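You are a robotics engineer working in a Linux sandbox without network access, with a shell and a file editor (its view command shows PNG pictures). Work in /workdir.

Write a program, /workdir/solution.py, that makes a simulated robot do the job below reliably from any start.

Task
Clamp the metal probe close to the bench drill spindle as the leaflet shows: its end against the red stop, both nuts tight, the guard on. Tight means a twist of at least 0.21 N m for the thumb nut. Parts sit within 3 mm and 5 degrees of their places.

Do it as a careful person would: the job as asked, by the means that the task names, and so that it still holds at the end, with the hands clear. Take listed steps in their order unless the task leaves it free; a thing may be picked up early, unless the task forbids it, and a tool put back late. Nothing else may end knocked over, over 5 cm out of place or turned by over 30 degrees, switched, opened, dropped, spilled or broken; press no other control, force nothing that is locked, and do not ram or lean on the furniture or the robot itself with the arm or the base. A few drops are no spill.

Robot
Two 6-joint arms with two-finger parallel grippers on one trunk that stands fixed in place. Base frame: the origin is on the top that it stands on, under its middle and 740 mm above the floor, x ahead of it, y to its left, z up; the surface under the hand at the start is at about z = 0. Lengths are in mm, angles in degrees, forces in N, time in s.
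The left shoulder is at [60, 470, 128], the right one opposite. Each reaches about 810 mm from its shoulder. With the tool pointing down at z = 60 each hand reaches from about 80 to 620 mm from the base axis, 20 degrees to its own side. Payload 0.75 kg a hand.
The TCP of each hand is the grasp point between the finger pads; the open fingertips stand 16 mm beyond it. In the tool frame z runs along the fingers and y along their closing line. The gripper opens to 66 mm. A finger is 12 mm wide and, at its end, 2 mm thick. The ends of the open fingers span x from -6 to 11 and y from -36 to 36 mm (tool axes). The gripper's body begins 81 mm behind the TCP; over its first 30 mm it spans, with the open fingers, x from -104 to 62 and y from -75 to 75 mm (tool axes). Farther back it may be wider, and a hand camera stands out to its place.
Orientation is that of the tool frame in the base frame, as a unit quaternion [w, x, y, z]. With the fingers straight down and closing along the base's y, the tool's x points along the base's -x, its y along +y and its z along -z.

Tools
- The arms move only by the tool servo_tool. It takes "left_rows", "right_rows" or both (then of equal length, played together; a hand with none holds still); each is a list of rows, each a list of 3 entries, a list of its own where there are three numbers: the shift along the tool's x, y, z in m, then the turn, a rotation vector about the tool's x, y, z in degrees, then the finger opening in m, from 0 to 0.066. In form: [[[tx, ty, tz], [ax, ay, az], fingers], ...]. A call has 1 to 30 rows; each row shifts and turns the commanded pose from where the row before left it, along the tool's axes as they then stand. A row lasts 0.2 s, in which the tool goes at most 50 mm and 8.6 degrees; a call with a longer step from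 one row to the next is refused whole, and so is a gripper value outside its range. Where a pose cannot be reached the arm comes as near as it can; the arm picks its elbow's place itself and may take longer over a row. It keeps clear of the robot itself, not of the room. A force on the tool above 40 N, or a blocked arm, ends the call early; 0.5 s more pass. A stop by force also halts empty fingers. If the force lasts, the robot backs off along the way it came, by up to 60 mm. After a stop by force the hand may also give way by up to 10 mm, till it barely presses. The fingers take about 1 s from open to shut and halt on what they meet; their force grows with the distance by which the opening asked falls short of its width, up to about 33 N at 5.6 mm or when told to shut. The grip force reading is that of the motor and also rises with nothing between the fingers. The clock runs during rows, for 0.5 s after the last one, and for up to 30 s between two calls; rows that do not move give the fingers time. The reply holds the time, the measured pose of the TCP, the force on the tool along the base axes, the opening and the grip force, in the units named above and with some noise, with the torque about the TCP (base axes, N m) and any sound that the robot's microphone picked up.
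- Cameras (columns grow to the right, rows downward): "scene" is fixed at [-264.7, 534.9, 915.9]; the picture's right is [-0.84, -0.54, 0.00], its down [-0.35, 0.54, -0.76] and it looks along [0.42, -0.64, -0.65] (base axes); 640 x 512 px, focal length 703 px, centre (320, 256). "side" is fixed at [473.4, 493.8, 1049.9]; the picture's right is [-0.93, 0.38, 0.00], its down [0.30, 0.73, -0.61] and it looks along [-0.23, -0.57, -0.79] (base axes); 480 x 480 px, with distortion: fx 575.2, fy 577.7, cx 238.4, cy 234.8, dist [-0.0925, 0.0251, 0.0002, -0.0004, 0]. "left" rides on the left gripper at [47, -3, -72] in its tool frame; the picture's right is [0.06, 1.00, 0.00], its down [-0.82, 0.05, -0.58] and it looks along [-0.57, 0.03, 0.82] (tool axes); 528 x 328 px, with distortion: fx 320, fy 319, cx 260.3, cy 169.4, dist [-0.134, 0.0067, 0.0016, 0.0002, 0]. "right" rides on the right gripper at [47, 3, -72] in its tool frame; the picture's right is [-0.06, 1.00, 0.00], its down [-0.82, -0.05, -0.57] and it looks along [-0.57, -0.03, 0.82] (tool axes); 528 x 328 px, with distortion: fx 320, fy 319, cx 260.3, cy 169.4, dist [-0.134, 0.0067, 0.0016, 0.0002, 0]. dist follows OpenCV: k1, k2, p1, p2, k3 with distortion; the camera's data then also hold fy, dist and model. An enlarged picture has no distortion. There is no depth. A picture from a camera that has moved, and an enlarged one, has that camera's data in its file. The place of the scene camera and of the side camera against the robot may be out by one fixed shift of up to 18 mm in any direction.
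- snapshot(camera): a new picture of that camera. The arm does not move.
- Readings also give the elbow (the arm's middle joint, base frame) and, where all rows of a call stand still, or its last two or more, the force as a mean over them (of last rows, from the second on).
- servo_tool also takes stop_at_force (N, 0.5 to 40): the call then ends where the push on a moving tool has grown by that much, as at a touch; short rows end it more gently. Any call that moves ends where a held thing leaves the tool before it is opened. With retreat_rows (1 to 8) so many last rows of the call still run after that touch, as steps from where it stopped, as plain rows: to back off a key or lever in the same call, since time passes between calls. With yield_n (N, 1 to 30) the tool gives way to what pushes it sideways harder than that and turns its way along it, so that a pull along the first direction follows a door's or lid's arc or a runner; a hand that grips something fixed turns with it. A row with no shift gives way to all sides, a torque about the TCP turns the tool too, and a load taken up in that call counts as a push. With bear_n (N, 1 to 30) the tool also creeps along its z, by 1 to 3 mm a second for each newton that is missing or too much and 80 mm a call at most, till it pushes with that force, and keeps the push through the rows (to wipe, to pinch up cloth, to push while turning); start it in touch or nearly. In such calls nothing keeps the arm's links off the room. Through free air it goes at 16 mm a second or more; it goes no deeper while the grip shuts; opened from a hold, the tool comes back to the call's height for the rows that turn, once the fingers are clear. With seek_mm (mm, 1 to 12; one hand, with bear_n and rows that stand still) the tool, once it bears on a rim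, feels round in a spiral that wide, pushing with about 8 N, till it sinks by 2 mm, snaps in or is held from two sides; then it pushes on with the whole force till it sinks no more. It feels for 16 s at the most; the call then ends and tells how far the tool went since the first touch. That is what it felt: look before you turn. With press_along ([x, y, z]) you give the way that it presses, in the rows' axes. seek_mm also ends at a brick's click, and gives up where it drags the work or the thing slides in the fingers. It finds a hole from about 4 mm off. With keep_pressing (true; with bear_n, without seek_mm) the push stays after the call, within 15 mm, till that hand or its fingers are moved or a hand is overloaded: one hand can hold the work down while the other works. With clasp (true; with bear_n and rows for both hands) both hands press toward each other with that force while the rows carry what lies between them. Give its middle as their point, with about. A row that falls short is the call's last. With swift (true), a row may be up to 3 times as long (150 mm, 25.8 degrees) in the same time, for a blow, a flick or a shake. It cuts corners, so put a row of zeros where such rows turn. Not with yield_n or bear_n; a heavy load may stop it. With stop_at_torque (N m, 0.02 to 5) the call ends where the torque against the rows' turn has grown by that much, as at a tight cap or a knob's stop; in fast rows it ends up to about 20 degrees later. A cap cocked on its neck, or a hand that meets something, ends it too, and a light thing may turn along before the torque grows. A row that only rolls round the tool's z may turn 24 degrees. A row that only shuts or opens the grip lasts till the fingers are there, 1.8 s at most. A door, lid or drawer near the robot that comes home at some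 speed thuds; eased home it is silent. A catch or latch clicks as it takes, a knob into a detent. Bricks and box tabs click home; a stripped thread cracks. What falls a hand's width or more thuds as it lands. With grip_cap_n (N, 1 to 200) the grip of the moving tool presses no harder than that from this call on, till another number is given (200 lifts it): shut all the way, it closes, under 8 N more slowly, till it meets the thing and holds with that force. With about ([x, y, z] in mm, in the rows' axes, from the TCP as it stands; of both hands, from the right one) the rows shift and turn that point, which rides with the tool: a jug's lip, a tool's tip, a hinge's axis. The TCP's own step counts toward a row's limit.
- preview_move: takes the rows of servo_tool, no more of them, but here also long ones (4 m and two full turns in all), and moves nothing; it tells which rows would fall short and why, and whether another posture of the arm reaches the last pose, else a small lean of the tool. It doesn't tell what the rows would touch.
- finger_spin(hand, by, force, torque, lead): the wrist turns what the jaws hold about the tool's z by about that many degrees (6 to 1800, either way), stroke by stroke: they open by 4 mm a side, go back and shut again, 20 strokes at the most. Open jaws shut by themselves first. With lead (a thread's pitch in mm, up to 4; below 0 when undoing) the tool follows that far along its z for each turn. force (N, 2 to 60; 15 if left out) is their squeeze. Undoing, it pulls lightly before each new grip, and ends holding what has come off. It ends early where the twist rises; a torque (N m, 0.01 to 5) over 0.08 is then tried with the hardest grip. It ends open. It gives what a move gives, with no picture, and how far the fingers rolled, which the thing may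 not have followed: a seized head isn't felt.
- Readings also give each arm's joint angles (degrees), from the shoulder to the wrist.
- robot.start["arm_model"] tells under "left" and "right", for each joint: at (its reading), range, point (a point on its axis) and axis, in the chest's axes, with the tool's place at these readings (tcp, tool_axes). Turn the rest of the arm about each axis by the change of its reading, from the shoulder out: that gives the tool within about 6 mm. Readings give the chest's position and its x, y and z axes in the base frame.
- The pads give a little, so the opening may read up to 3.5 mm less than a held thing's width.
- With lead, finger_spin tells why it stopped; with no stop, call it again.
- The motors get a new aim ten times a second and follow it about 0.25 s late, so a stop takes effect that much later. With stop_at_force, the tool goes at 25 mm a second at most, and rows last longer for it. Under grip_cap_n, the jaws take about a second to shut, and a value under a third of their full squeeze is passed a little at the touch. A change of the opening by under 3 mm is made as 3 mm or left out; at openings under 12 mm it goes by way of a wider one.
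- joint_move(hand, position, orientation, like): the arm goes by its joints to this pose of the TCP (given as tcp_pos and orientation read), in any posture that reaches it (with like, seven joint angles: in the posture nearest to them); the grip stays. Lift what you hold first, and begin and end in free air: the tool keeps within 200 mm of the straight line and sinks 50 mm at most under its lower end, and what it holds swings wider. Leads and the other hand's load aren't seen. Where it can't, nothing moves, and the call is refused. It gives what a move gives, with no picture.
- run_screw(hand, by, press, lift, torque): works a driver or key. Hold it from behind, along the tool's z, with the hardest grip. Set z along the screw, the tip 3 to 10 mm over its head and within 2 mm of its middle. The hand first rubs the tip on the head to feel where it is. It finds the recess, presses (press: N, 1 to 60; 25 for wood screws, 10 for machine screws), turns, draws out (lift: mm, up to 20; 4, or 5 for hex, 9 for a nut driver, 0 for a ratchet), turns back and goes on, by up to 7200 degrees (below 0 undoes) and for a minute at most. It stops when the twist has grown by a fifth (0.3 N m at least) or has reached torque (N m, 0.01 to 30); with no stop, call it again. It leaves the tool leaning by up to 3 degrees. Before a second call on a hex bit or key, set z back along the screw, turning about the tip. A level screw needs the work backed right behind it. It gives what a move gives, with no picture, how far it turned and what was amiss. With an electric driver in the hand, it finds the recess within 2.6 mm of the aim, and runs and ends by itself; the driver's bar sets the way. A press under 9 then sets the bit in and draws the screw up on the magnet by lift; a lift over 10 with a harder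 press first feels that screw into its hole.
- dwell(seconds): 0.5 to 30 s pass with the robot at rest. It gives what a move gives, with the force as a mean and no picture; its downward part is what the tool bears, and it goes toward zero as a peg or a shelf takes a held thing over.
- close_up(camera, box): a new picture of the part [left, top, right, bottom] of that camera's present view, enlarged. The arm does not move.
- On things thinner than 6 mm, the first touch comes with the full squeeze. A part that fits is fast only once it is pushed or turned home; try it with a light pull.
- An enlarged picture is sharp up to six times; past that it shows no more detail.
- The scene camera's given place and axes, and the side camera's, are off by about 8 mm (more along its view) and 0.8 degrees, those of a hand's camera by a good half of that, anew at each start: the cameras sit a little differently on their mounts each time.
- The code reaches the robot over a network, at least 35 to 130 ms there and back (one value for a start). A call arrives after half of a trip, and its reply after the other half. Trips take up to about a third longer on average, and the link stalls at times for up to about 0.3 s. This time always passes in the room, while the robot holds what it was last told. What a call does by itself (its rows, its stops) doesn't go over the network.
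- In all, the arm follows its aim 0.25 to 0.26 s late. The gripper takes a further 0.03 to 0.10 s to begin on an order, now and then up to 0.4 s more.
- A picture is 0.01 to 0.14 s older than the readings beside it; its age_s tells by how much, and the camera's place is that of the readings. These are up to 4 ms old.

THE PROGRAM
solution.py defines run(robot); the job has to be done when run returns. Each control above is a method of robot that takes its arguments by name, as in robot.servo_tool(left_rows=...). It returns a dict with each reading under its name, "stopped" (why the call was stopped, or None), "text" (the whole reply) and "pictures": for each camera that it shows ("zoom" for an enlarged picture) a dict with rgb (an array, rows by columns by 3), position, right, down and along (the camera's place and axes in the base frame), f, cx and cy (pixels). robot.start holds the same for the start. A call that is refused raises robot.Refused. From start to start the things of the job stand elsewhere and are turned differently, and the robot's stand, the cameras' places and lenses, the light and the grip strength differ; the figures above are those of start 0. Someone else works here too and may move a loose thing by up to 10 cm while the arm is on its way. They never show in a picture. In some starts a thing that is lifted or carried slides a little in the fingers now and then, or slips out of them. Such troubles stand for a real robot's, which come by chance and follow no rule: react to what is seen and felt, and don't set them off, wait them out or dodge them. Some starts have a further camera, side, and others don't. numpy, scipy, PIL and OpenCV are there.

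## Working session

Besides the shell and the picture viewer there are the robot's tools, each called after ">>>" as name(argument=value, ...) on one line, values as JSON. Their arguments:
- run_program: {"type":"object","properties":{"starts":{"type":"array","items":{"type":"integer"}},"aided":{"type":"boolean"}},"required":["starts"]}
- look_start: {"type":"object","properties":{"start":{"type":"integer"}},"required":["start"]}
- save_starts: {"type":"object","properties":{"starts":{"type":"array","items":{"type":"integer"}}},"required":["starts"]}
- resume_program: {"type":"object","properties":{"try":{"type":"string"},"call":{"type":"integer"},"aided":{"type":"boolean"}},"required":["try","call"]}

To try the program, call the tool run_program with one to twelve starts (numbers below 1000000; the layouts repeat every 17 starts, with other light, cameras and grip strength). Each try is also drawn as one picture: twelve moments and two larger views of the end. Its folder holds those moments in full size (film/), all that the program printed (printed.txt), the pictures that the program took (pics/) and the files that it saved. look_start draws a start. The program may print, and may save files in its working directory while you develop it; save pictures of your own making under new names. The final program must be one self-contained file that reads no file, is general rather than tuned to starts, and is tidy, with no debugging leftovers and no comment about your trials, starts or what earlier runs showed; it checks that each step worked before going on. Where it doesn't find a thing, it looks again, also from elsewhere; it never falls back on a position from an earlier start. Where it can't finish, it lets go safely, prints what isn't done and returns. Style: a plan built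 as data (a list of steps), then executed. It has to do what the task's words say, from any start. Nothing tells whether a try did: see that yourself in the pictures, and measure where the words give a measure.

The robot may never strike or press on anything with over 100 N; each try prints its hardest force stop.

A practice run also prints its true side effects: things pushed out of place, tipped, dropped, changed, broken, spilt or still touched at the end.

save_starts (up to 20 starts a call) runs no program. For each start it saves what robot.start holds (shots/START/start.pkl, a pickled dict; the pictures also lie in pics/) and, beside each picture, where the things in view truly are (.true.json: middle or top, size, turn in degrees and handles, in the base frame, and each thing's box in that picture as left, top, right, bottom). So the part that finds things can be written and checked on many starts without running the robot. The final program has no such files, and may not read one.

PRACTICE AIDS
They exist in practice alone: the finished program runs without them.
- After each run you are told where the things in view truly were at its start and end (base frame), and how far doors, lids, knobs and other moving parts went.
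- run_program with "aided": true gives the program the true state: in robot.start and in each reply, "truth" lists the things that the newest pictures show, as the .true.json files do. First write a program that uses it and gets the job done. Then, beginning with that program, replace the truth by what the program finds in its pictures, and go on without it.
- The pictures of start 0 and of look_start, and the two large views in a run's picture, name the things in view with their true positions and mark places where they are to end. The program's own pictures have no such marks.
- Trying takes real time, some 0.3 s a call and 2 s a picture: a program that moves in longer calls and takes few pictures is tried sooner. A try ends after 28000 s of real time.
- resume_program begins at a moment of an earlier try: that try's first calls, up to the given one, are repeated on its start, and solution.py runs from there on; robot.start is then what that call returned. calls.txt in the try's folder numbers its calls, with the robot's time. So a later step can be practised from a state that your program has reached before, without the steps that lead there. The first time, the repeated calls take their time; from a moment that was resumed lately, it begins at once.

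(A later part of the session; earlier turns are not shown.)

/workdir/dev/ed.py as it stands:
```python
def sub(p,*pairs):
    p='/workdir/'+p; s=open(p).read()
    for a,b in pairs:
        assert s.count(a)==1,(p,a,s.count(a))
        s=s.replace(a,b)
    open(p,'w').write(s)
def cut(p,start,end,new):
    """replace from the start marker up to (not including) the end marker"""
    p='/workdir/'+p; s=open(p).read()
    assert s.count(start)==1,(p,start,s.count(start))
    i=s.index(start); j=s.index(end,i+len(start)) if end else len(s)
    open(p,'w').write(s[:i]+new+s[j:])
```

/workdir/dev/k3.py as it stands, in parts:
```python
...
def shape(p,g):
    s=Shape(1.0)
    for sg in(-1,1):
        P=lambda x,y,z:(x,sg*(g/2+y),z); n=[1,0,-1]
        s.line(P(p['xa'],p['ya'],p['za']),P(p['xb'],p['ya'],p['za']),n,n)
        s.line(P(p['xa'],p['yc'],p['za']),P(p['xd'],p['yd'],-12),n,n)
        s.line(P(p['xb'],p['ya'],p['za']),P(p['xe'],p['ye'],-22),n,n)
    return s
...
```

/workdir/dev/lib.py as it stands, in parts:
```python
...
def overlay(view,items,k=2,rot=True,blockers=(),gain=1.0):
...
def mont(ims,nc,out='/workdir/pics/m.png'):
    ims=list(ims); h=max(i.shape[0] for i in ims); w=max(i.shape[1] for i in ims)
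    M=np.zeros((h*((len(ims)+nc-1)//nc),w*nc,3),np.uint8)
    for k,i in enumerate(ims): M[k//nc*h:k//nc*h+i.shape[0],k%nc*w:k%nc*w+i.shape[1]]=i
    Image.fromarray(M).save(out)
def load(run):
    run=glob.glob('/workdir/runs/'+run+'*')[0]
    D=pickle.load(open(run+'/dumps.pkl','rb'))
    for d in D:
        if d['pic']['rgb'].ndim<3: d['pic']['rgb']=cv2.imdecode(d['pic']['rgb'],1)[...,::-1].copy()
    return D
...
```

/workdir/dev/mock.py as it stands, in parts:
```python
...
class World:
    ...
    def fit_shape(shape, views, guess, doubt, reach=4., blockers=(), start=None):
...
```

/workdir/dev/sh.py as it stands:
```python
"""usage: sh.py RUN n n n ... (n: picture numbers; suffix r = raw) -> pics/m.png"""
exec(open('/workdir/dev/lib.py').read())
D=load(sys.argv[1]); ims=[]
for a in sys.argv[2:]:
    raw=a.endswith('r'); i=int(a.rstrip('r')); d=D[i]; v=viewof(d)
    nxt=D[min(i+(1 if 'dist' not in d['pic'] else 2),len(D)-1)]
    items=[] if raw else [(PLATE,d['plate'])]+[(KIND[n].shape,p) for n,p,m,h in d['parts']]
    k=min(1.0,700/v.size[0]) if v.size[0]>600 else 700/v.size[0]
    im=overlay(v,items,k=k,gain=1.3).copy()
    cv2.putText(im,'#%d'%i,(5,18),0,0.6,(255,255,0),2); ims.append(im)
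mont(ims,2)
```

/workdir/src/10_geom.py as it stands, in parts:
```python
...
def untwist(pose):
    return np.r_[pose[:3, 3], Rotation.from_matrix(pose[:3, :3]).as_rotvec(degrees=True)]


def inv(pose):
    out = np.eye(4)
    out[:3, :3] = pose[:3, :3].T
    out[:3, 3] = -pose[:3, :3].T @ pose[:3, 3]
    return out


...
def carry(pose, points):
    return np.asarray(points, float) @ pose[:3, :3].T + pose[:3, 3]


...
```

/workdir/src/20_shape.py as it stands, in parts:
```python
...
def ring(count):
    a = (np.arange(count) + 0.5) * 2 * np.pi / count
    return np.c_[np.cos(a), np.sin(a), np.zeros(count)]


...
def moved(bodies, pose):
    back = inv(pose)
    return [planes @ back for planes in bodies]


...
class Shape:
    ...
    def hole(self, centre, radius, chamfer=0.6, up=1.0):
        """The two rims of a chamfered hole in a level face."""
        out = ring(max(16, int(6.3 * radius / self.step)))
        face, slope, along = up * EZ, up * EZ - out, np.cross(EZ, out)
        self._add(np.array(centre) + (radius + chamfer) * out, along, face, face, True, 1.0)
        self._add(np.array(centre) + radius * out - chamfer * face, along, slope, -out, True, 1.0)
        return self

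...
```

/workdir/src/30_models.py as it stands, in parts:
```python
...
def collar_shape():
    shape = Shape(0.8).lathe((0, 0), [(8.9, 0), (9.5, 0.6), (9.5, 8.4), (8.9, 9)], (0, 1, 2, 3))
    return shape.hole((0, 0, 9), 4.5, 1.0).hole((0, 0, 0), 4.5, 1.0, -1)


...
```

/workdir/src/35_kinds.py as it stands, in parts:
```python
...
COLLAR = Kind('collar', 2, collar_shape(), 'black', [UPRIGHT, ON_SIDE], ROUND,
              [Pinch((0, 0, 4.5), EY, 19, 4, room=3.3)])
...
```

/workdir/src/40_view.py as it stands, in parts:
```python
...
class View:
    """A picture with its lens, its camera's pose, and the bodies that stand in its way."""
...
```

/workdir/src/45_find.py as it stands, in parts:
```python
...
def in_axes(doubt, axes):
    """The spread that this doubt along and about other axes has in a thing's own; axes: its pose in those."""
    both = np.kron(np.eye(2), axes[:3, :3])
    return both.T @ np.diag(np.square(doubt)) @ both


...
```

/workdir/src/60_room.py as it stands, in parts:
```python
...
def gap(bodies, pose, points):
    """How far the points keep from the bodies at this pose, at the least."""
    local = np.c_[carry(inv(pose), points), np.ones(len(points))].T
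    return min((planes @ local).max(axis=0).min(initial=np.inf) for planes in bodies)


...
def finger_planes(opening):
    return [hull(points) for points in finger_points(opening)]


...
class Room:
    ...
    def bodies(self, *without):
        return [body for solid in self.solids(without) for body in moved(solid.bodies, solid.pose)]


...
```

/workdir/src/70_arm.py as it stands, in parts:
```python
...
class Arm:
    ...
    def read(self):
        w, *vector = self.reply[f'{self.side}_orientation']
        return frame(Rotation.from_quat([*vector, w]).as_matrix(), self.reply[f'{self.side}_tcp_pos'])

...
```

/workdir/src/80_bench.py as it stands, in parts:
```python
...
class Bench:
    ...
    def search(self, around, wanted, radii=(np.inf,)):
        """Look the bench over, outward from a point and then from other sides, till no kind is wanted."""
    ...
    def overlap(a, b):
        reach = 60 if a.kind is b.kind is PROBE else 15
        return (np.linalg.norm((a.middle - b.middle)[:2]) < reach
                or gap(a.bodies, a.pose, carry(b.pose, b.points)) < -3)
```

```bash
cd /workdir; sed -n 250,330p runs/015_start107/printed.txt | cut -c1-260; echo ......; sed -n 255,302p runs/015_start109/printed.txt | cut -c1-260
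```

```text
  settle 0 [ 1.71  0.45 -0.06] 0.13 [ 0.34 -0.61  0.11  0.31 -0.01  0.11]
  settle 1 [ 0.09 -0.36  1.29] 0.34 [ 0.5  -0.77  0.29  0.31  0.03  0.33]
      #141       #142   held [-0.05 -0.01  0.02 -0.18  0.25  0.16] 0.74 width 19.1
  plate [-0.01  0.15  0.07 -0.07  0.05  0.03] 0.71 77
  down 25.5 26.9 [ 14.41   0.39 -22.58  -0.03   0.48  -0.22] [0.5, 1.7, 4.8]
  down 7.5 8.9 [ 5.16  0.66 -7.1  -0.16  0.52 -0.13] [-0.4, 1.6, 3.6]
  down -4 0.2 [ 0.48  0.23  0.2   0.01  0.69 -0.5 ] [-3.8, -1.7, 10.9]
      #143       #144   result [-0.03 -0.37  0.27 -0.7   1.44 -0.06] 0.86

===== state 5 call 387 clock 575.1 real 1167 cpu 96
===== Fit the strap by the end stop
detour [ 145.46 -367.44    4.73] (30, 0.0, 36, 0.0) 30 [ 182.05 -341.18    1.04    0.5     1.86  -30.  ]
      #145       #146   measure [ 148.1  -368.58    0.19   -4.17    2.5     7.99] 0.79 1.3 
Fit the strap by the end stop: the strap lies otherwise than it seemed to
      #147   plate [-0.6  -0.62  0.79 -0.01 -0.03  0.08] 0.75 234
  found [('strap', [146.0, -367.0, 4.0], 3, np.float64(1.41)), ('collar', [256.0, -388.0, 4.0], 0, np.float64(1.17)), ('collar', [265.0, -486.0, 4.0], 0, np.float64(1.07))]
      #148   plate [-0.11  0.   -0.14  0.06 -0.02 -0.05] 0.91 12
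  strays strap [ 145.75 -367.03    4.13] 1
      #149       #150   plate [-0.19 -0.    0.02  0.    0.    0.06] 0.9 19
  strays strap [ 145.75 -367.03    4.13] 0
      #151   plate [-0.38 -0.    0.03  0.    0.    0.  ] 0.91 17
  strays strap [ 145.75 -367.03    4.13] 0
      #152       #153   plate [-0.35 -0.19  0.24 -0.03 -0.19  0.09] 0.76 204
  strays strap [ 145.75 -367.03    4.13] 0
AGAIN strap [([146.0, -367.0, 4.0], [-0.03, 0.04, 1.0])] TRUE [([145.0, -371.0, 5.0], 2), ([309.0, -195.0, 45.0], 2)]
Fit the strap by the end stop: there is no way to hold the strap
      #154   plate [-0.43 -0.22  0.09 -0.07 -0.18  0.07] 0.75 230
  found [('strap', [146.0, -367.0, 4.0], 3, np.float64(1.43)), ('collar', [255.0, -388.0, 4.0], 0, np.float64(1.19)), ('collar', [265.0, -486.0, 4.0], 0, np.float64(1.14))]
      #155   plate [-0.12  0.   -0.15  0.09 -0.02 -0.07] 0.9 14
  strays strap [ 145.55 -366.93    4.13] 1
      #156       #157   plate [-0.16 -0.    0.01  0.    0.    0.03] 0.91 18
  strays strap [ 145.55 -366.93    4.13] 0
      #158   plate [-0.25 -0.    0.02  0.    0.    0.05] 0.91 17
  strays strap [ 145.55 -366.93    4.13] 0
  far off [ 4.65 -4.22 -1.71] [-0.32 -0.49  0.44  0.43 -0.06 -0.29]
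      #159       #160   plate [-0.41 -0.24 -0.09 -0.05 -0.28  0.1 ] 0.75 198
  strays strap [ 145.55 -366.93    4.13] 0
AGAIN strap [([146.0, -367.0, 4.0], [-0.03, 0.04, 1.0])] TRUE [([145.0, -371.0, 5.0], 2), ([309.0, -195.0, 45.0], 2)]
Fit the strap by the end stop: there is no way to hold the strap
      #161   plate [-0.8  -0.64  0.71 -0.06 -0.01  0.08] 0.74 227
  found [('strap', [145.0, -367.0, 4.0], 3, np.float64(1.47)), ('collar', [255.0, -388.0, 4.0], 0, np.float64(1.14)), ('collar', [265.0, -486.0, 4.0], 0, np.float64(1.12)), ('probe', [194.0, -242.0, 26.0], 90, np.float64(0.76))]
      #162   plate [-0.01  0.   -0.01  0.06 -0.   -0.05] 0.9 13
  strays strap [ 145.44 -367.27    4.13] 1
      #163       #164   plate [-0.06 -0.    0.    0.    0.    0.04] 0.91 20
  strays strap [ 145.44 -367.27    4.13] 0
      #165   plate [-0.1  -0.    0.01  0.    0.    0.04] 0.91 18
  strays strap [ 145.44 -367.27    4.13] 0
      #166       #167   plate [-0.4  -0.17  0.51 -0.08 -0.11  0.06] 0.76 202
  strays strap [ 145.44 -367.27    4.13] 0
AGAIN strap [([145.0, -367.0, 4.0], [-0.03, 0.04, 1.0])] TRUE [([145.0, -371.0, 5.0], 2), ([309.0, -195.0, 45.0], 2)]
Fit the strap by the end stop: there is no way to hold the strap
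      #168   plate [-0.08 -0.23  0.05 -0.15 -0.23  0.01] 0.75 233
  found [('strap', [146.0, -367.0, 4.0], 3, np.float64(1.41)), ('collar', [265.0, -486.0, 4.0], 0, np.float64(1.14)), ('collar', [256.0, -388.0, 4.0], 0, np.float64(1.15))]
      #169   plate [-0.06  0.   -0.07  0.06 -0.01 -0.05] 0.9 12
  strays strap [ 145.64 -366.91    4.11] 1
      #170       #171   plate [-0.29 -0.    0.02  0.    0.    0.04] 0.91 18
  strays strap [ 145.64 -366.91    4.11] 0
      #172   plate [-0.3  -0.    0.02  0.    0.    0.02] 0.91 16
  strays strap [ 145.64 -366.91    4.11] 0
      #173       #174   plate [-0.31 -0.24  0.25 -0.   -0.26  0.09] 0.76 202
  strays strap [ 145.64 -366.91    4.11] 0
AGAIN strap [([146.0, -367.0, 4.0], [-0.03, 0.04, 1.0])] TRUE [([145.0, -371.0, 5.0], 2), ([309.0, -195.0, 45.0], 2)]
Fit the strap by the end stop: there is no way to hold the strap
      #175   plate [-0.18 -0.09  0.46 -0.11 -0.1   0.  ] 0.74 236
  found [('strap', [146.0, -367.0, 4.0], 3, np.float64(1.39)), ('collar', [265.0, -485.0, 4.0], 0, np.float64(1.17)), ('collar', [255.0, -387.0, 4.0], 0, np.float64(1.07))]
      #176   plate [ 0.05  0.    0.06  0.07  0.01 -0.06] 0.9 13
  strays strap [ 145.59 -366.68    4.19] 1
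      #177       #178   plate [-0.19 -0.    0.01  0.    0.    0.01] 0.91 18
  strays strap [ 145.59 -366.68    4.19] 0
      #179   plate [-0.06 -0.    0.    0.    0.    0.04] 0.91 17
  strays strap [ 145.59 -366.68    4.19] 0
      #180       #181   plate [-0.46 -0.24  0.14 -0.02 -0.21  0.07] 0.76 202
  strays strap [ 145.59 -366.68    4.19] 0
AGAIN strap [([146.0, -367.0, 4.0], [-0.03, 0.03, 1.0])] TRUE [([145.0, -371.0, 5.0], 2), ([309.0, -195.0, 45.0], 2)]
Fit the strap by the end stop: there is no way to hold the strap
FAILED Fit the strap by the end stop there is no way to hold the strap

===== state 6 call 534 clock 813.7 real 1543 cpu 133
===== Fit the collar by the drill
direct [ 255.46 -387.63    5.05] 15 0.0
      #182       #183   measure [ 255.14 -387.96    0.83    0.53    0.26   -0.04] 0.72 0.6 
......
  down -4 -0.7 [ 0.81 -0.61  1.06  0.68  0.04  0.06] [-3.8, -1.5, 14.4]
      #148       #149   result [ 0.63 -0.27  1.17  0.02 -0.4  -0.21] 0.77

===== state 6 call 375 clock 591.4 real 1229 cpu 85
===== Fit the collar by the drill
direct [ 349.75 -409.77    3.78] 15 0.0
      #150       #151   measure [ 350.24 -409.51   -1.09   -0.42   -0.5    -0.02] 0.6 0.7 
Fit the collar by the drill: the collar lies otherwise than it seemed to
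direct [ 196.39 -468.41    4.1 ] 35 0.0
      #152       #153   measure [ 195.55 -468.17   -1.43   -0.38   -0.02   -0.02] 0.67 1.4 
Fit the collar by the drill: the collar lies otherwise than it seemed to
      #154   plate [-0.56 -0.26 -0.43  0.2   0.49  0.19] 0.68 153
  found [('collar', [349.0, -410.0, 4.0], 1, np.float64(1.08)), ('thumb nut', [409.0, -416.0, 8.0], 1, np.float64(1.01)), ('thumb nut', [301.0, -511.0, 8.0], 1, np.float64(0.95))]
      #155   plate [-0.28  0.26 -0.15  0.01  0.02  0.01] 0.79 21
  strays collar [ 349.15 -410.49    3.87] 1
      #156       #157   plate [-0.36  0.68 -1.05  0.12  0.15  0.2 ] 0.69 89
  strays collar [ 349.15 -410.49    3.87] 1
      #158   examined [ 349.62 -409.53    4.36] [-0.01 -0.01  1.  ] 0.59
AGAIN collar [([196.0, -468.0, 3.0], [0.0, -0.01, 1.0]), ([350.0, -410.0, 5.0], [-0.0, -0.0, 1.0])] TRUE [([352.0, -407.0, 5.0], 0), ([199.0, -467.0, 5.0], 0)]
      #159   plate [-0.07 -0.34 -0.95  0.23  0.12  0.09] 0.65 58
  found [('collar', [196.0, -469.0, 4.0], 1, np.float64(1.14)), ('thumb nut', [301.0, -511.0, 9.0], 0, np.float64(0.96)), ('thumb nut', [408.0, -417.0, 9.0], 0, np.float64(0.84))]
      #160   plate [0. 0. 0. 0. 0. 0.] 0.0 0
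  strays collar [ 195.76 -468.94    3.83] 1
      #161       #162   plate [-0.   -0.01 -0.01  0.    0.01 -0.  ] 0.7 4
  strays collar [ 195.76 -468.94    3.83] 1
      #163   examined [ 195.7  -468.42    3.79] [0.   0.03 1.  ] 0.59
AGAIN collar [([350.0, -410.0, 5.0], [-0.0, -0.0, 1.0]), ([196.0, -468.0, 5.0], [0.0, 0.0, 1.0])] TRUE [([352.0, -407.0, 5.0], 0), ([199.0, -467.0, 5.0], 0)]
Fit the collar by the drill: there is no way to hold the collar
direct [ 349.62 -409.53    4.5 ] 15 0.0
      #164       #165   measure [ 349.82 -409.33   -0.66   -0.12   -0.22 -150.66] 0.58 0.7 
  settle 0 [0.37 1.22 2.09] 0.35 [ 0.99 -0.17  0.13 -0.55  0.05  0.93]
  settle 1 [0.35 0.31 0.36] 0.36 [ 0.84  0.06  0.17 -0.54 -0.04  0.93]
      #166       #167   measure [ 349.97 -409.47   -1.05   -0.27   -0.47 -150.65] 0.57 0.4 
  at grasp [-1.35 -0.47  0.05 -0.07  0.22 -0.21] [ 350.45 -408.77    1.07] 1.7
  gripped 17.4 32.8 [-1.19 -0.36  0.62 -0.09  0.06 -0.05]
      #168       #169   held [  4.37  -0.45  -3.25   0.7  -45.08   0.15] 0.51 width 17.4
  plate [-0.05  0.07 -0.21  0.02  0.03 -0.03] 0.82 27
      #170       #171   held [-0.49  0.3   4.04 -0.37 34.67 -0.29] 0.55 width 17.4
  plate [0. 0. 0. 0. 0. 0.] 0.0 0
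Fit the collar by the drill: the collar has slid too far in the fingers
direct [ 380.  -480.     4.5] 15 0.0
      #172       #173   measure [ 378.25 -479.32   -1.05    0.05    0.15  -44.97] 0.62 2.1 
Fit the collar by the drill: the collar lies otherwise than it seemed to
direct [ 195.7  -468.42    4.5 ] 30 0.0
      #174       #175   measure [ 195.68 -468.19   -1.25   -0.12    0.03  -89.92] 0.67 1.3 
Fit the collar by the drill: the collar lies otherwise than it seemed to
FAILED Fit the collar by the drill the collar lies otherwise than it seemed to
  far off [ 2.64 -5.37  0.86] [ 0.21 -0.47  0.57 -0.45 -0.55  0.31]
```

```bash
cd /workdir; python3 dev/sh.py 015_start109 168r 169r 170r 171r; sed -n 1585,1596p runs/015_start113/printed.txt | cut -c1-220; sed -n 1430,1446p runs/015_start104/printed.txt | cut -c1-220
```

```text
      #825       #826   measure [ 216.59 -270.18   -0.07   -0.55   -0.99    9.33] 0.56 0.4 
  at grasp [ 0.69 -0.75  0.98  0.38  0.79  2.49] [ 217.11 -271.9     1.79] -0.6
  gripped 18.0 27.9 [-0.01  5.59  1.07  0.19  0.89  0.99]
      #827       #828   held [-4.39  1.03 -4.72  1.48 39.73 -0.62] 0.35 width 18.0
  plate [ 0.06  0.08 -0.21 -0.04 -0.03  0.11] 0.74 26
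      #829       #830   held [ 6.21  2.63 -8.77 -7.12 -9.72  0.41] 0.28 width 18.0
  plate [ 0.01  0.52  0.36 -0.27 -0.2   0.04] 0.62 111
      #831       #832   held [-1.14 -0.15  0.68 -0.83 -0.48  0.01] 0.31 width 17.7
  plate [-0.13 -0.92 -0.09  0.14 -0.03 -0.11] 0.69 19
Fit the collar by the drill: the collar has slid too far in the fingers
direct [ 216.51 -270.14    4.43] 15 0.0
      #833       #834   measure [ 220.44 -272.16    0.34    0.36   -1.24  -95.85] 0.37 4.3 
      #821       #822   held [-0.09 -0.38 -0.47 -0.19  0.46 -0.14] 0.55 width 61.3
  plate [ 0.54 -0.14 -0.51 -0.4   0.15  0.18] 0.72 74
      #823       #824   held [-0.98  0.06 -4.27 -0.21  3.4  -1.16] 0.55 width 61.0
  plate [-0.   -0.27 -0.58  0.11  0.09  0.03] 0.39 53
  settle 0 [-1.42  1.59 -1.1 ] 0.18 [ 0.62 -0.37  1.16  0.3  -0.46  0.67]
  settle 1 [ 0.06 -0.34  1.22] 0.32 [ 0.48 -0.58  1.42  0.06 -0.52  0.78]
      #825       #826   held [ 0.27 -0.   -0.31 -0.15  0.52 -1.13] 0.59 width 61.0
  plate [-0.03 -0.38 -0.34 -0.22  0.46  0.24] 0.79 72
  down 1.0 9.2 [-7.64  0.15 -4.96 -0.09 -0.52  0.24] [-6.0, -5.6, 16.9]
  wiggled 1.2 9.2 [-7.74  0.25 -4.88 -0.45 -0.43  0.31] [-4.9, -12.3, 12.3]
  wiggled 2.2 8.9 [-7.45  0.22 -4.69 -0.42 -0.84  0.28] [-6.1, -12.8, 13.2]
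  wiggled 3.2 8.2 [-7.16  0.28 -3.96 -0.29 -0.52  0.1 ] [-5.3, -10.9, 12.5]
Fit the guard: the guard does not go onto its pin
      #827       #828   held [-1.38 -0.76  0.83 -0.5   1.87  5.48] 0.57 width 61.2
  plate [-0.71 -0.2   0.09  0.63  0.41 -0.06] 0.6 59
Fit the guard: the guard has slid too far in the fingers
direct [ 120. -140.   29.] 40 0.0
```

View /workdir/pics/m.png

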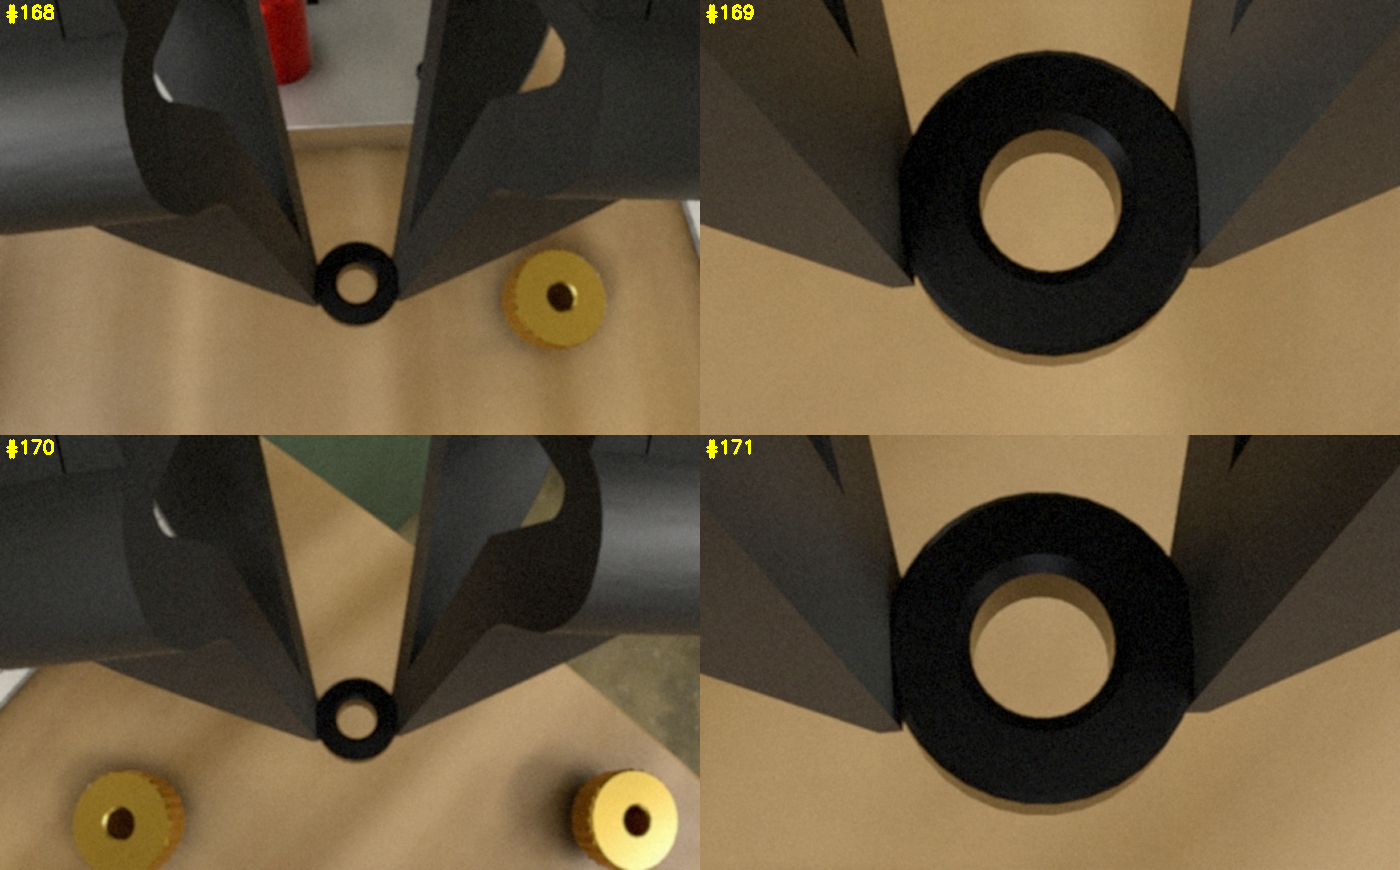

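```bash
cd /workdir; python3 - <<'E'
import re,glob
for f in sorted(glob.glob('runs/01[345]_*/printed.txt')):
    title=''
    for l in open(f):
        if l.startswith('===== ') and 'state' not in l: title=l.strip()[6:]
        m=re.search(r'#(\d+) +#(\d+) +held \[(.*?)\] ([\d.]+) width ([\d.]+)',l)
        if m:
            v=[float(x) for x in m.group(3).split()]
            if max(abs(x) for x in v[3:])>9 or float(m.group(4))<0.45: print(f[5:18],title[:28],m.group(1),v,m.group(4),m.group(5))
E
```

```text
014_start17/p Fit the strap by the end sto 101 [1.43, 0.81, -0.82, 9.51, 0.66, 0.32] 0.71 60.0
014_start21/p Fit the guard 208 [-0.98, -4.78, -2.52, 0.84, 3.11, 0.13] 0.37 2.0
014_start22/p Fit the strap by the drill 69 [2.76, -0.22, 0.45, 2.33, -20.02, -1.26] 0.77 19.2
014_start22/p Fit the strap by the end sto 87 [5.45, 0.71, -8.55, -0.92, -15.51, 5.12] 0.23 18.9
014_start23/p Fit the strap by the end sto 84 [0.95, 0.81, -3.9, 0.23, -32.19, -0.08] 0.72 19.2
014_start28/p Fit the strap by the end sto 79 [1.76, 0.84, -4.08, -0.88, -8.89, 1.33] 0.36 19.2
014_start28/p Fit the strap by the end sto 81 [2.96, -0.5, 3.46, -0.28, -24.36, -1.54] 0.43 19.2
015_start107/ Fit the strap by the drill 129 [3.1, 1.35, 0.54, 1.48, -24.15, -0.69] 0.81 19.5
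015_start109/ Fit the collar by the drill 168 [4.37, -0.45, -3.25, 0.7, -45.08, 0.15] 0.51 17.4
015_start109/ Fit the collar by the drill 170 [-0.49, 0.3, 4.04, -0.37, 34.67, -0.29] 0.55 17.4
015_start109/ Fit the collar by the end st 204 [3.7, 0.59, -4.02, 0.33, -40.33, 0.31] 0.51 17.4
015_start113/ Fit the collar by the drill 612 [-0.59, 2.25, 1.78, 1.28, 59.43, 0.31] 0.3 17.7
015_start113/ Fit the collar by the drill 827 [-4.39, 1.03, -4.72, 1.48, 39.73, -0.62] 0.35 18.0
015_start113/ Fit the collar by the drill 829 [6.21, 2.63, -8.77, -7.12, -9.72, 0.41] 0.28 18.0
015_start113/ Fit the collar by the drill 831 [-1.14, -0.15, 0.68, -0.83, -0.48, 0.01] 0.31 17.7
015_start113/ Fit the collar by the end st 1772 [1.61, 0.63, -0.78, -0.83, -14.52, -0.24] 0.48 17.7
015_start113/ Fit the collar by the end st 1774 [-1.53, 0.1, 1.97, 1.34, 10.54, 0.06] 0.59 17.7
```

```bash
cd /workdir; python3 dev/sh.py 015_start113 613r 826 828r 830r 834 1773r; grep -n "collar" -A3 runs/015_start113/printed.txt | grep -E "=====|measure|held" | head -30 | cut -c1-200
```

```text
1074:===== Fit the collar by the drill
1077-      #608       #609   measure [ 364.81 -394.6     0.63   -0.25    0.73  -16.02] 0.52 1.1 
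1100-      #619       #620   measure [ 358.97 -401.91    0.03    0.03   -0.03   81.23] 0.62 0.3 
1126-      #637       #638   measure [ 306.79 -195.79   40.36    0.11   -0.87  -75.78] 0.42 0.4 
1581-      #823       #824   measure [ 216.12 -270.19   -0.23   -1.24    0.01    0.05] 0.53 4.6 
1596-      #833       #834   measure [ 220.44 -272.16    0.34    0.36   -1.24  -95.85] 0.37 4.3 
2205-      #1092       #1093   measure [ 220.21 -272.37    1.64   -0.14   -1.01   -0.18] 0.38 1.3 
2731-===== state 7 call 3338 clock 8499.7 real 11965 cpu 2233
2732:===== Fit the collar by the end stop
2735-      #1313       #1314   measure [ 220.17 -272.65    1.76    0.12   -1.27  -15.95] 0.4 1.3 
3210-      #1523       #1524   measure [ 220.05 -272.63    1.25    0.48   -1.05  -16.14] 0.4 1.2 
3714-      #1750       #1751   measure [ 220.02 -275.72    5.16  -31.79   22.65   60.61] 0.55 0.7 
3737-      #1768       #1769   measure [ 307.49 -281.28   59.62   -4.61   -6.75  -15.38] 0.65 0.7 
3760-      #1786       #1787   measure [ 308.06 -281.58   58.37    1.3    -9.02  -44.92] 0.66 0.4 
```

View /workdir/pics/m.png

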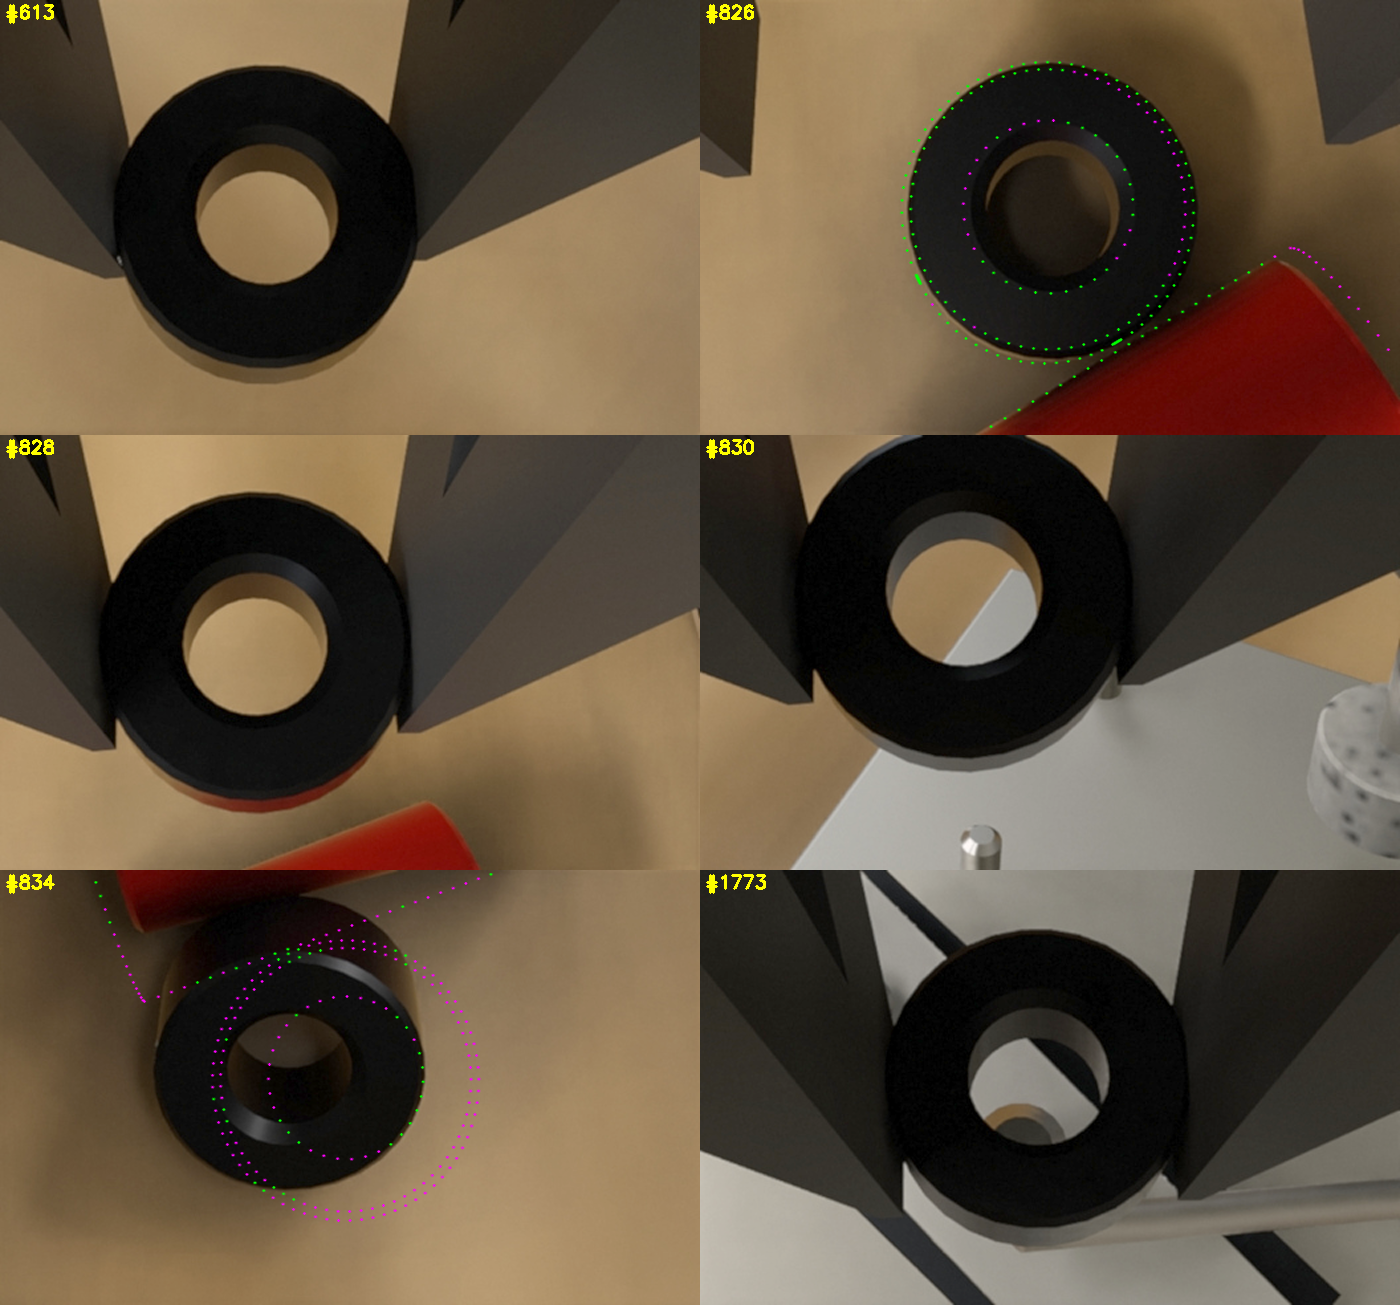

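```bash
cd /workdir; cat > dev/h1.py <<'E'
exec(open('/workdir/dev/lib.py').read())
import re
def heldviews(D,i):
    a,b=D[i],D[i+1]
    views=[View(d['pic'],a['pose'],moved(finger_planes(round(a['width']+2)),a['tool'])) for d in (a,b)]
    return views,a['tool'],a['in_hand']
if __name__=='__main__':
    ims=[]
    for run,ids in (('015_start113',(612,827,1772)),('015_start109',(168,204))):
        D=load(run)
        for i in ids:
            views,tool,ih=heldviews(D,i)
            guess=tool@ih
            fit=fit_shape(COLLAR.shape,views,guess,in_axes([2,1,2,1.5,3,1.5],ih),2.0)
            print(run,i,untwist(inv(guess)@fit.pose),fit.score,fit.support, views[1].size)
            ims.append(overlay(views[1],[(COLLAR.shape,fit.pose)],k=700/views[1].size[0],gain=1.6))
        del D
    mont(ims,2)
E
python3 dev/h1.py; python3 - <<'E'
import re,glob
for f in sorted(glob.glob('/workdir/runs/01[345]_*/printed.txt')):
    title='';out=[]
    for l in open(f):
        if l.startswith('===== ') and 'state' not in l: title=l.strip()[6:]
        m=re.search(r'held \[(.*?)\] ([\d.]+) width ([\d.]+)',l)
        if m and 'collar' in title: out.append(m.group(2))
    print(f[14:28],' '.join(out))
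E
```

```text
015_start113 612 [ 1.02 -0.07 -3.54 -0.76 -1.26 -0.01] 0.2136507301615584 62.139023218179986 [528 328]
015_start113 827 [-1.46  0.59 -1.91 -0.09  2.12 -0.01] 0.2842551339633171 89.85245870387254 [528 328]
015_start113 1772 [-0.56  0.67  0.97 -0.71 -3.25 -0.01] 0.5471215271135831 200.26470827934634 [528 328]
015_start109 168 [-0.43 -0.16  1.39 -0.22  0.04 -0.  ] 0.5551669377301907 198.74976370740825 [528 328]
015_start109 204 [-0.65  0.9   1.57 -0.61 -3.86  0.01] 0.5481480389578899 196.2369979469246 [528 328]
013_start1/pri 0.69 0.7
013_start12/pr 
013_start13/pr 
013_start14/pr 0.71 0.71
013_start2/pri 0.65 0.6 0.59
013_start3/pri 
013_start8/pri 0.67 0.69
013_start9/pri 0.65 0.66
014_start17/pr 0.7 0.72 0.69 0.7
014_start19/pr 0.77 0.77 0.78 0.78
014_start21/pr 0.71 0.72 0.7 0.72
014_start22/pr 0.74 0.75 0.73 0.73
014_start23/pr 0.68 0.68 0.69 0.68
014_start24/pr 0.69 0.7 0.71 0.72
014_start27/pr 0.67 0.7 0.68 0.7
014_start28/pr 
014_start29/pr 0.69 0.69 0.68 0.68
014_start30/pr 0.71 0.72 0.71 0.71
014_start32/pr 0.69 0.68 0.69 0.69
014_start33/pr 
015_start102/p 0.66 0.61 0.62 0.64 0.67 0.65
015_start104/p 0.67 0.66 0.62 0.6 0.69 0.66 0.67 0.65
015_start107/p 0.65 0.6 0.59 0.58 0.64 0.66 0.62 0.66 0.65 0.61 0.65 0.64 0.64 0.64 0.63 0.63 0.64 0.65 0.64 0.63 0.61 0.65 0.68 0.63 0.63 0.66 0.61
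015_start109/p 0.51 0.55 0.51 0.51
015_start111/p 0.63 0.59 0.59 0.61 0.6
015_start113/p 0.3 0.59 0.6 0.59 0.35 0.28 0.31 0.56 0.61 0.61 0.48 0.59 0.59 0.63 0.63 0.6 0.59 0.6
```

View /workdir/pics/m.png

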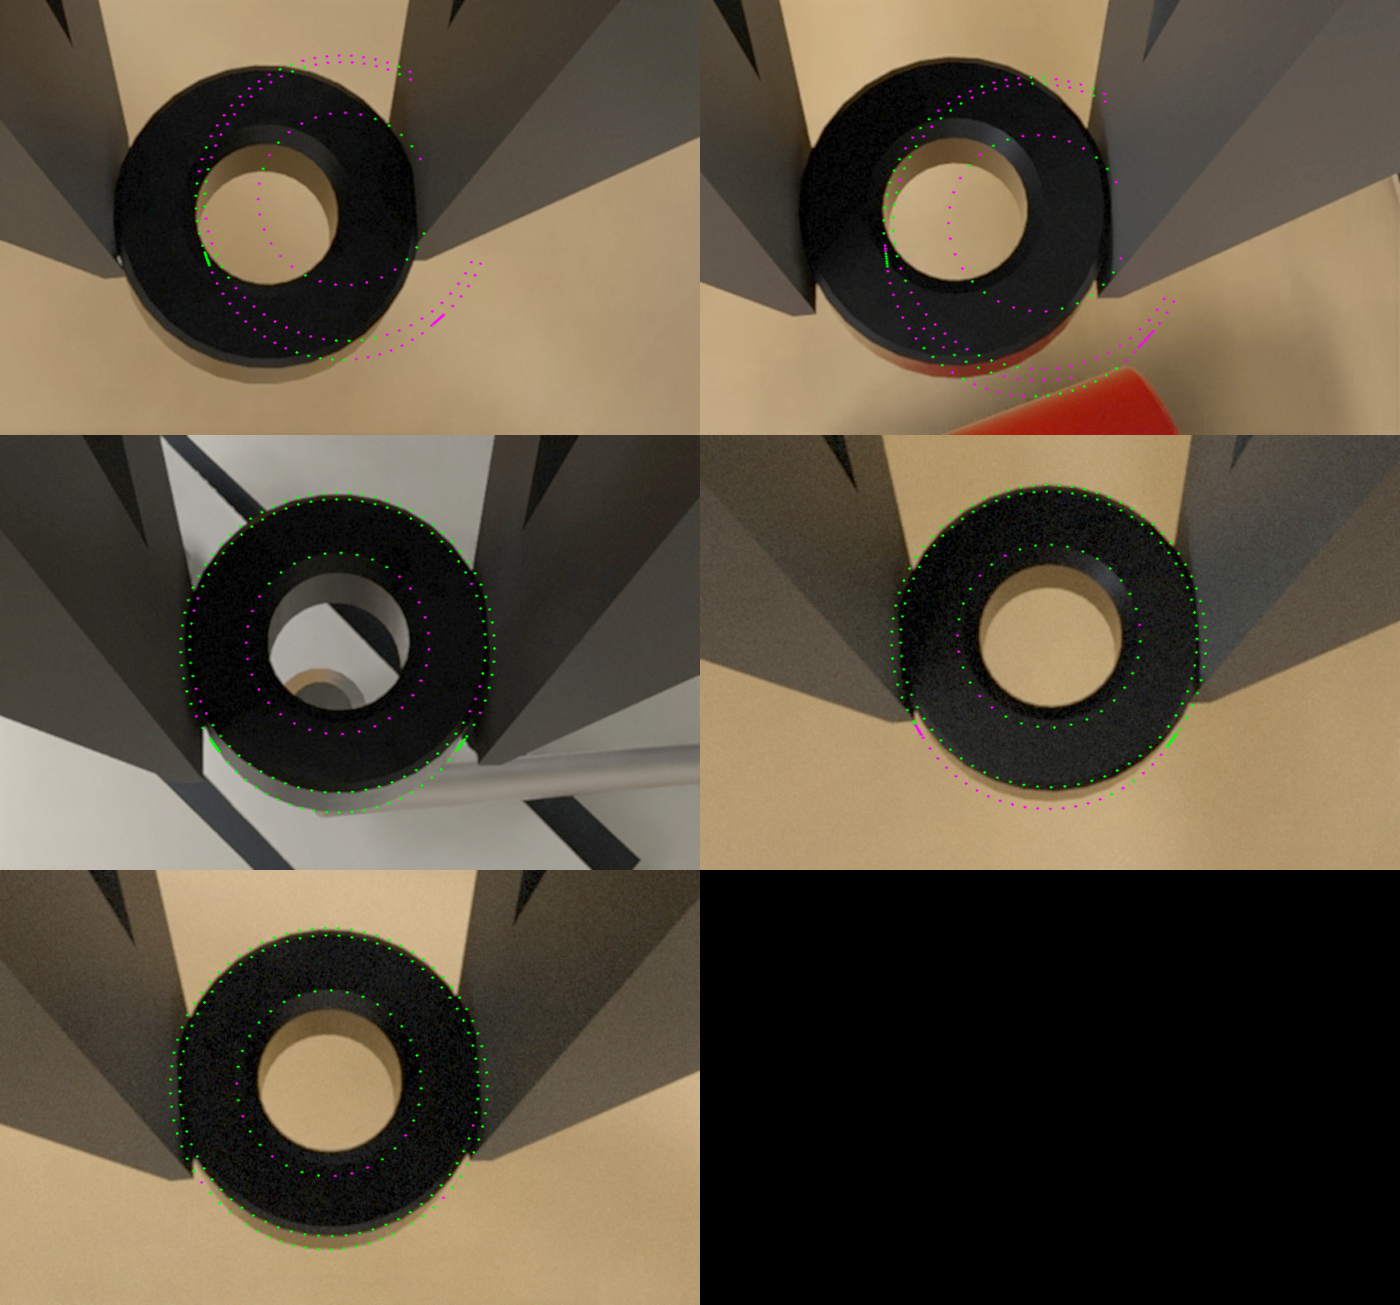

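```bash
cd /workdir; cat src/20_shape.py
```

```text
# --------------------------------------------------------------------------- shapes


def hull(points):
    """A convex body as the planes that bound it."""
    return np.unique(np.round(ConvexHull(np.asarray(points, float)).equations, 5), axis=0)


def corners(low, high):
    return np.array(list(itertools.product(*zip(low, high))), float)


def ring(count):
    a = (np.arange(count) + 0.5) * 2 * np.pi / count
    return np.c_[np.cos(a), np.sin(a), np.zeros(count)]


def cloud(points, step=7.0):
    """Points all over the convex body that has these corners."""
    points = np.asarray(points, float)
    faces = points[ConvexHull(points).simplices]
    count = int(np.ptp(faces, axis=1).max() / step * 1.5) + 1
    shares = np.array([(i, j, count - i - j) for i in range(count + 1) for j in range(count + 1 - i)]) / count
    dense = np.vstack([points, np.einsum('sk,fkd->fsd', shares, faces).reshape(-1, 3)])
    return dense[np.unique(np.floor(dense / step), axis=0, return_index=True)[1]]


def moved(bodies, pose):
    back = inv(pose)
    return [planes @ back for planes in bodies]


def hidden(points, eye, bodies, margin=-0.7):
    """Which points lie behind one of the bodies, grown by margin, as seen from the eye."""
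    out = np.zeros(len(points), bool)
    for planes in bodies:
        start = planes[:, :3] @ eye + planes[:, 3] - margin
        slope = (points - eye) @ planes[:, :3].T
        slope[np.abs(slope) < 1e-9] = 1e-9
        cut = -start / slope
        enter = np.where(slope < 0, cut, 0.0).max(axis=1)
        leave = np.where(slope > 0, cut, 1.0).min(axis=1)
        out |= np.maximum(enter, 0.0) < np.minimum(leave, 1.0)
    return out


class Shape:
    """A rigid thing as a camera sees it: points along its edges, and the bodies that hide them.

    An edge counts where it is the thing's outline; a crease also where both its faces show.
    """

    def __init__(self, step=1.5):
        self.step = step
        self.edges = np.zeros((0, 14))
        self.barrels = []
        self.bodies = []
        self.points = np.zeros((0, 3))

    def _add(self, points, along, face_a, face_b, crease, weight):
        n = len(points)
        columns = [np.broadcast_to(unit(v), (n, 3)) for v in (along, face_a, face_b)]
        rows = np.c_[(points, *columns, np.full(n, float(crease)), np.full(n, weight))]
        self.edges = np.vstack([self.edges, rows])

    def body(self, points):
        self.bodies.append(hull(points))
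        self.points = np.vstack([self.points, points])
        return self

    def line(self, a, b, face_a, face_b, crease=True, weight=1.0, step=None):
        a, b = np.array(a, float), np.array(b, float)
        n = max(2, int(np.linalg.norm(b - a) / (step or self.step)))
        share = (np.arange(n)[:, None] + 1) / (n + 1)
        self._add(a + share * (b - a), b - a, face_a, face_b, crease, weight)
        return self

    def hole(self, centre, radius, chamfer=0.6, up=1.0):
        """The two rims of a chamfered hole in a level face."""
        out = ring(max(16, int(6.3 * radius / self.step)))
        face, slope, along = up * EZ, up * EZ - out, np.cross(EZ, out)
        self._add(np.array(centre) + (radius + chamfer) * out, along, face, face, True, 1.0)
        self._add(np.array(centre) + radius * out - chamfer * face, along, slope, -out, True, 1.0)
        return self

    def box(self, low, high, crease=True, weight=1.0, step=None):
        ends = np.array([low, high], float)
        for k in range(3):
            i, j = (k + 1) % 3, (k + 2) % 3
            for side_i, side_j in itertools.product((0, 1), (0, 1)):
                a = np.zeros(3)
                a[i], a[j], a[k] = ends[side_i, i], ends[side_j, j], ends[0, k]
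                b = a + np.eye(3)[k] * (ends[1, k] - ends[0, k])
                self.line(a, b, np.eye(3)[i] * (2 * side_i - 1), np.eye(3)[j] * (2 * side_j - 1),
                          crease, weight, step)
        return self.body(corners(low, high))

    def prism(self, profile, half):
        """The edges of a bar that has this outline in x and z, counterclockwise, and reaches so far along y."""
        sides = list(zip(profile, profile[1:] + profile[:1]))
        normals = [(b[1] - a[1], 0, a[0] - b[0]) for a, b in sides]
        for k, (a, b) in enumerate(sides):
            for y in (-half, half):
                self.line((a[0], y, a[1]), (b[0], y, b[1]), normals[k], y * EY)
            self.line((a[0], -half, a[1]), (a[0], half, a[1]), normals[k], normals[k - 1])
        return self

    def lathe(self, centre, profile, creases=(), weight=1.0):
        """A convex turned body; the profile holds (radius, height) from the bottom up."""
        centre = np.array([*centre, 0.0])
        path = np.array([(0, profile[0][1]), *profile, (0, profile[-1][1])], float)
        normals = unit(np.diff(path, axis=0)[:, ::-1] * [1, -1])
        for k, (radius, z) in enumerate(profile):
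            out = ring(max(16, int(6.3 * radius / self.step)))
            faces = [n[0] * out + n[1] * EZ for n in normals[k:k + 2]]
            self._add(centre + radius * out + z * EZ, np.cross(EZ, out), *faces, k in creases, weight)
        for (r0, z0), (r1, z1) in zip(profile, profile[1:]):
            if r0 == r1 and z1 - z0 > 2 * self.step:
                heights = np.arange(z0 + self.step, z1 - self.step / 2, self.step)
                self.barrels.append((centre, r0, heights, weight))
        return self.body(np.vstack([centre + r * ring(12) + z * EZ for r, z in profile]))

    def outline(self, eye):
        """Points, directions and weights of the edges that face an eye in the shape's frame."""
        sight = unit(eye - self.edges[:, :3])
        a = np.einsum('ij,ij->i', sight, self.edges[:, 6:9])
        b = np.einsum('ij,ij->i', sight, self.edges[:, 9:12])
        keep = ((a > 0) != (b > 0)) | ((np.minimum(a, b) > 0.1) & (self.edges[:, 12] > 0))
        parts = [self.edges[keep][:, [0, 1, 2, 3, 4, 5, 13]]]
        for centre, radius, heights, weight in self.barrels:
            way = (eye - centre) * [1, 1, 0]
            sine = radius / max(np.linalg.norm(way), 1e-9)
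            if sine < 0.7:
                for side in (-1, 1):
                    out = sine * unit(way) + side * np.sqrt(1 - sine ** 2) * np.cross(EZ, unit(way))
                    points = centre + radius * out + heights[:, None] * EZ
                    parts.append(np.c_[points, np.tile([0, 0, 1, weight], (len(heights), 1))])
        rows = np.vstack(parts)
        rows = rows[~hidden(rows[:, :3], eye, self.bodies)]
        return rows[:, :3], rows[:, 3:6], rows[:, 6]
```

```bash
cd /workdir; cp -r src dev/src_bak_015; cat > /tmp/e.py <<'E'
exec(open('/workdir/dev/ed.py').read())
sub('src/30_models.py',("""    return shape.hole((0, 0, 9), 4.5, 1.0).hole((0, 0, 0), 4.5, 1.0, -1)
""","""    shape.bodies = [np.vstack([shape.bodies[0], [*-way, 4.5]]) for way in ring(8)]  # one can see through its bore
    return shape.hole((0, 0, 9), 4.5, 1.0).hole((0, 0, 0), 4.5, 1.0, -1)
"""))
sub('src/80_bench.py',("""        return (np.linalg.norm((a.middle - b.middle)[:2]) < reach
                or gap(a.bodies, a.pose, carry(b.pose, b.points)) < -3)
""","""        return (np.linalg.norm((a.middle - b.middle)[:2]) < reach
                or any(gap(one.bodies, one.pose, carry(other.pose, other.points)) < -3 for one, other in ((a, b), (b, a))))
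"""))
E
python3 /tmp/e.py; python3 dev/h1.py
```

```text
015_start113 612 [ 0.69 -0.42 -0.06 -1.84 -1.3  -0.01] 0.21092889134270373 81.58730174329868 [528 328]
015_start113 827 [-1.35  0.15  0.77 -1.72  2.19 -0.01] 0.2586585119077732 108.84649262516422 [528 328]
015_start113 1772 [-0.5   0.74 -0.86  0.52  1.56  0.  ] 0.5637696881992557 279.9797995229517 [528 328]
015_start109 168 [ 0.11 -0.29 -0.13 -0.42 -1.25 -0.  ] 0.5834151494778202 264.8704778629304 [528 328]
015_start109 204 [-0.56  0.86 -0.58  0.15  0.37 -0.  ] 0.5830340491107523 271.0216144413671 [528 328]
```

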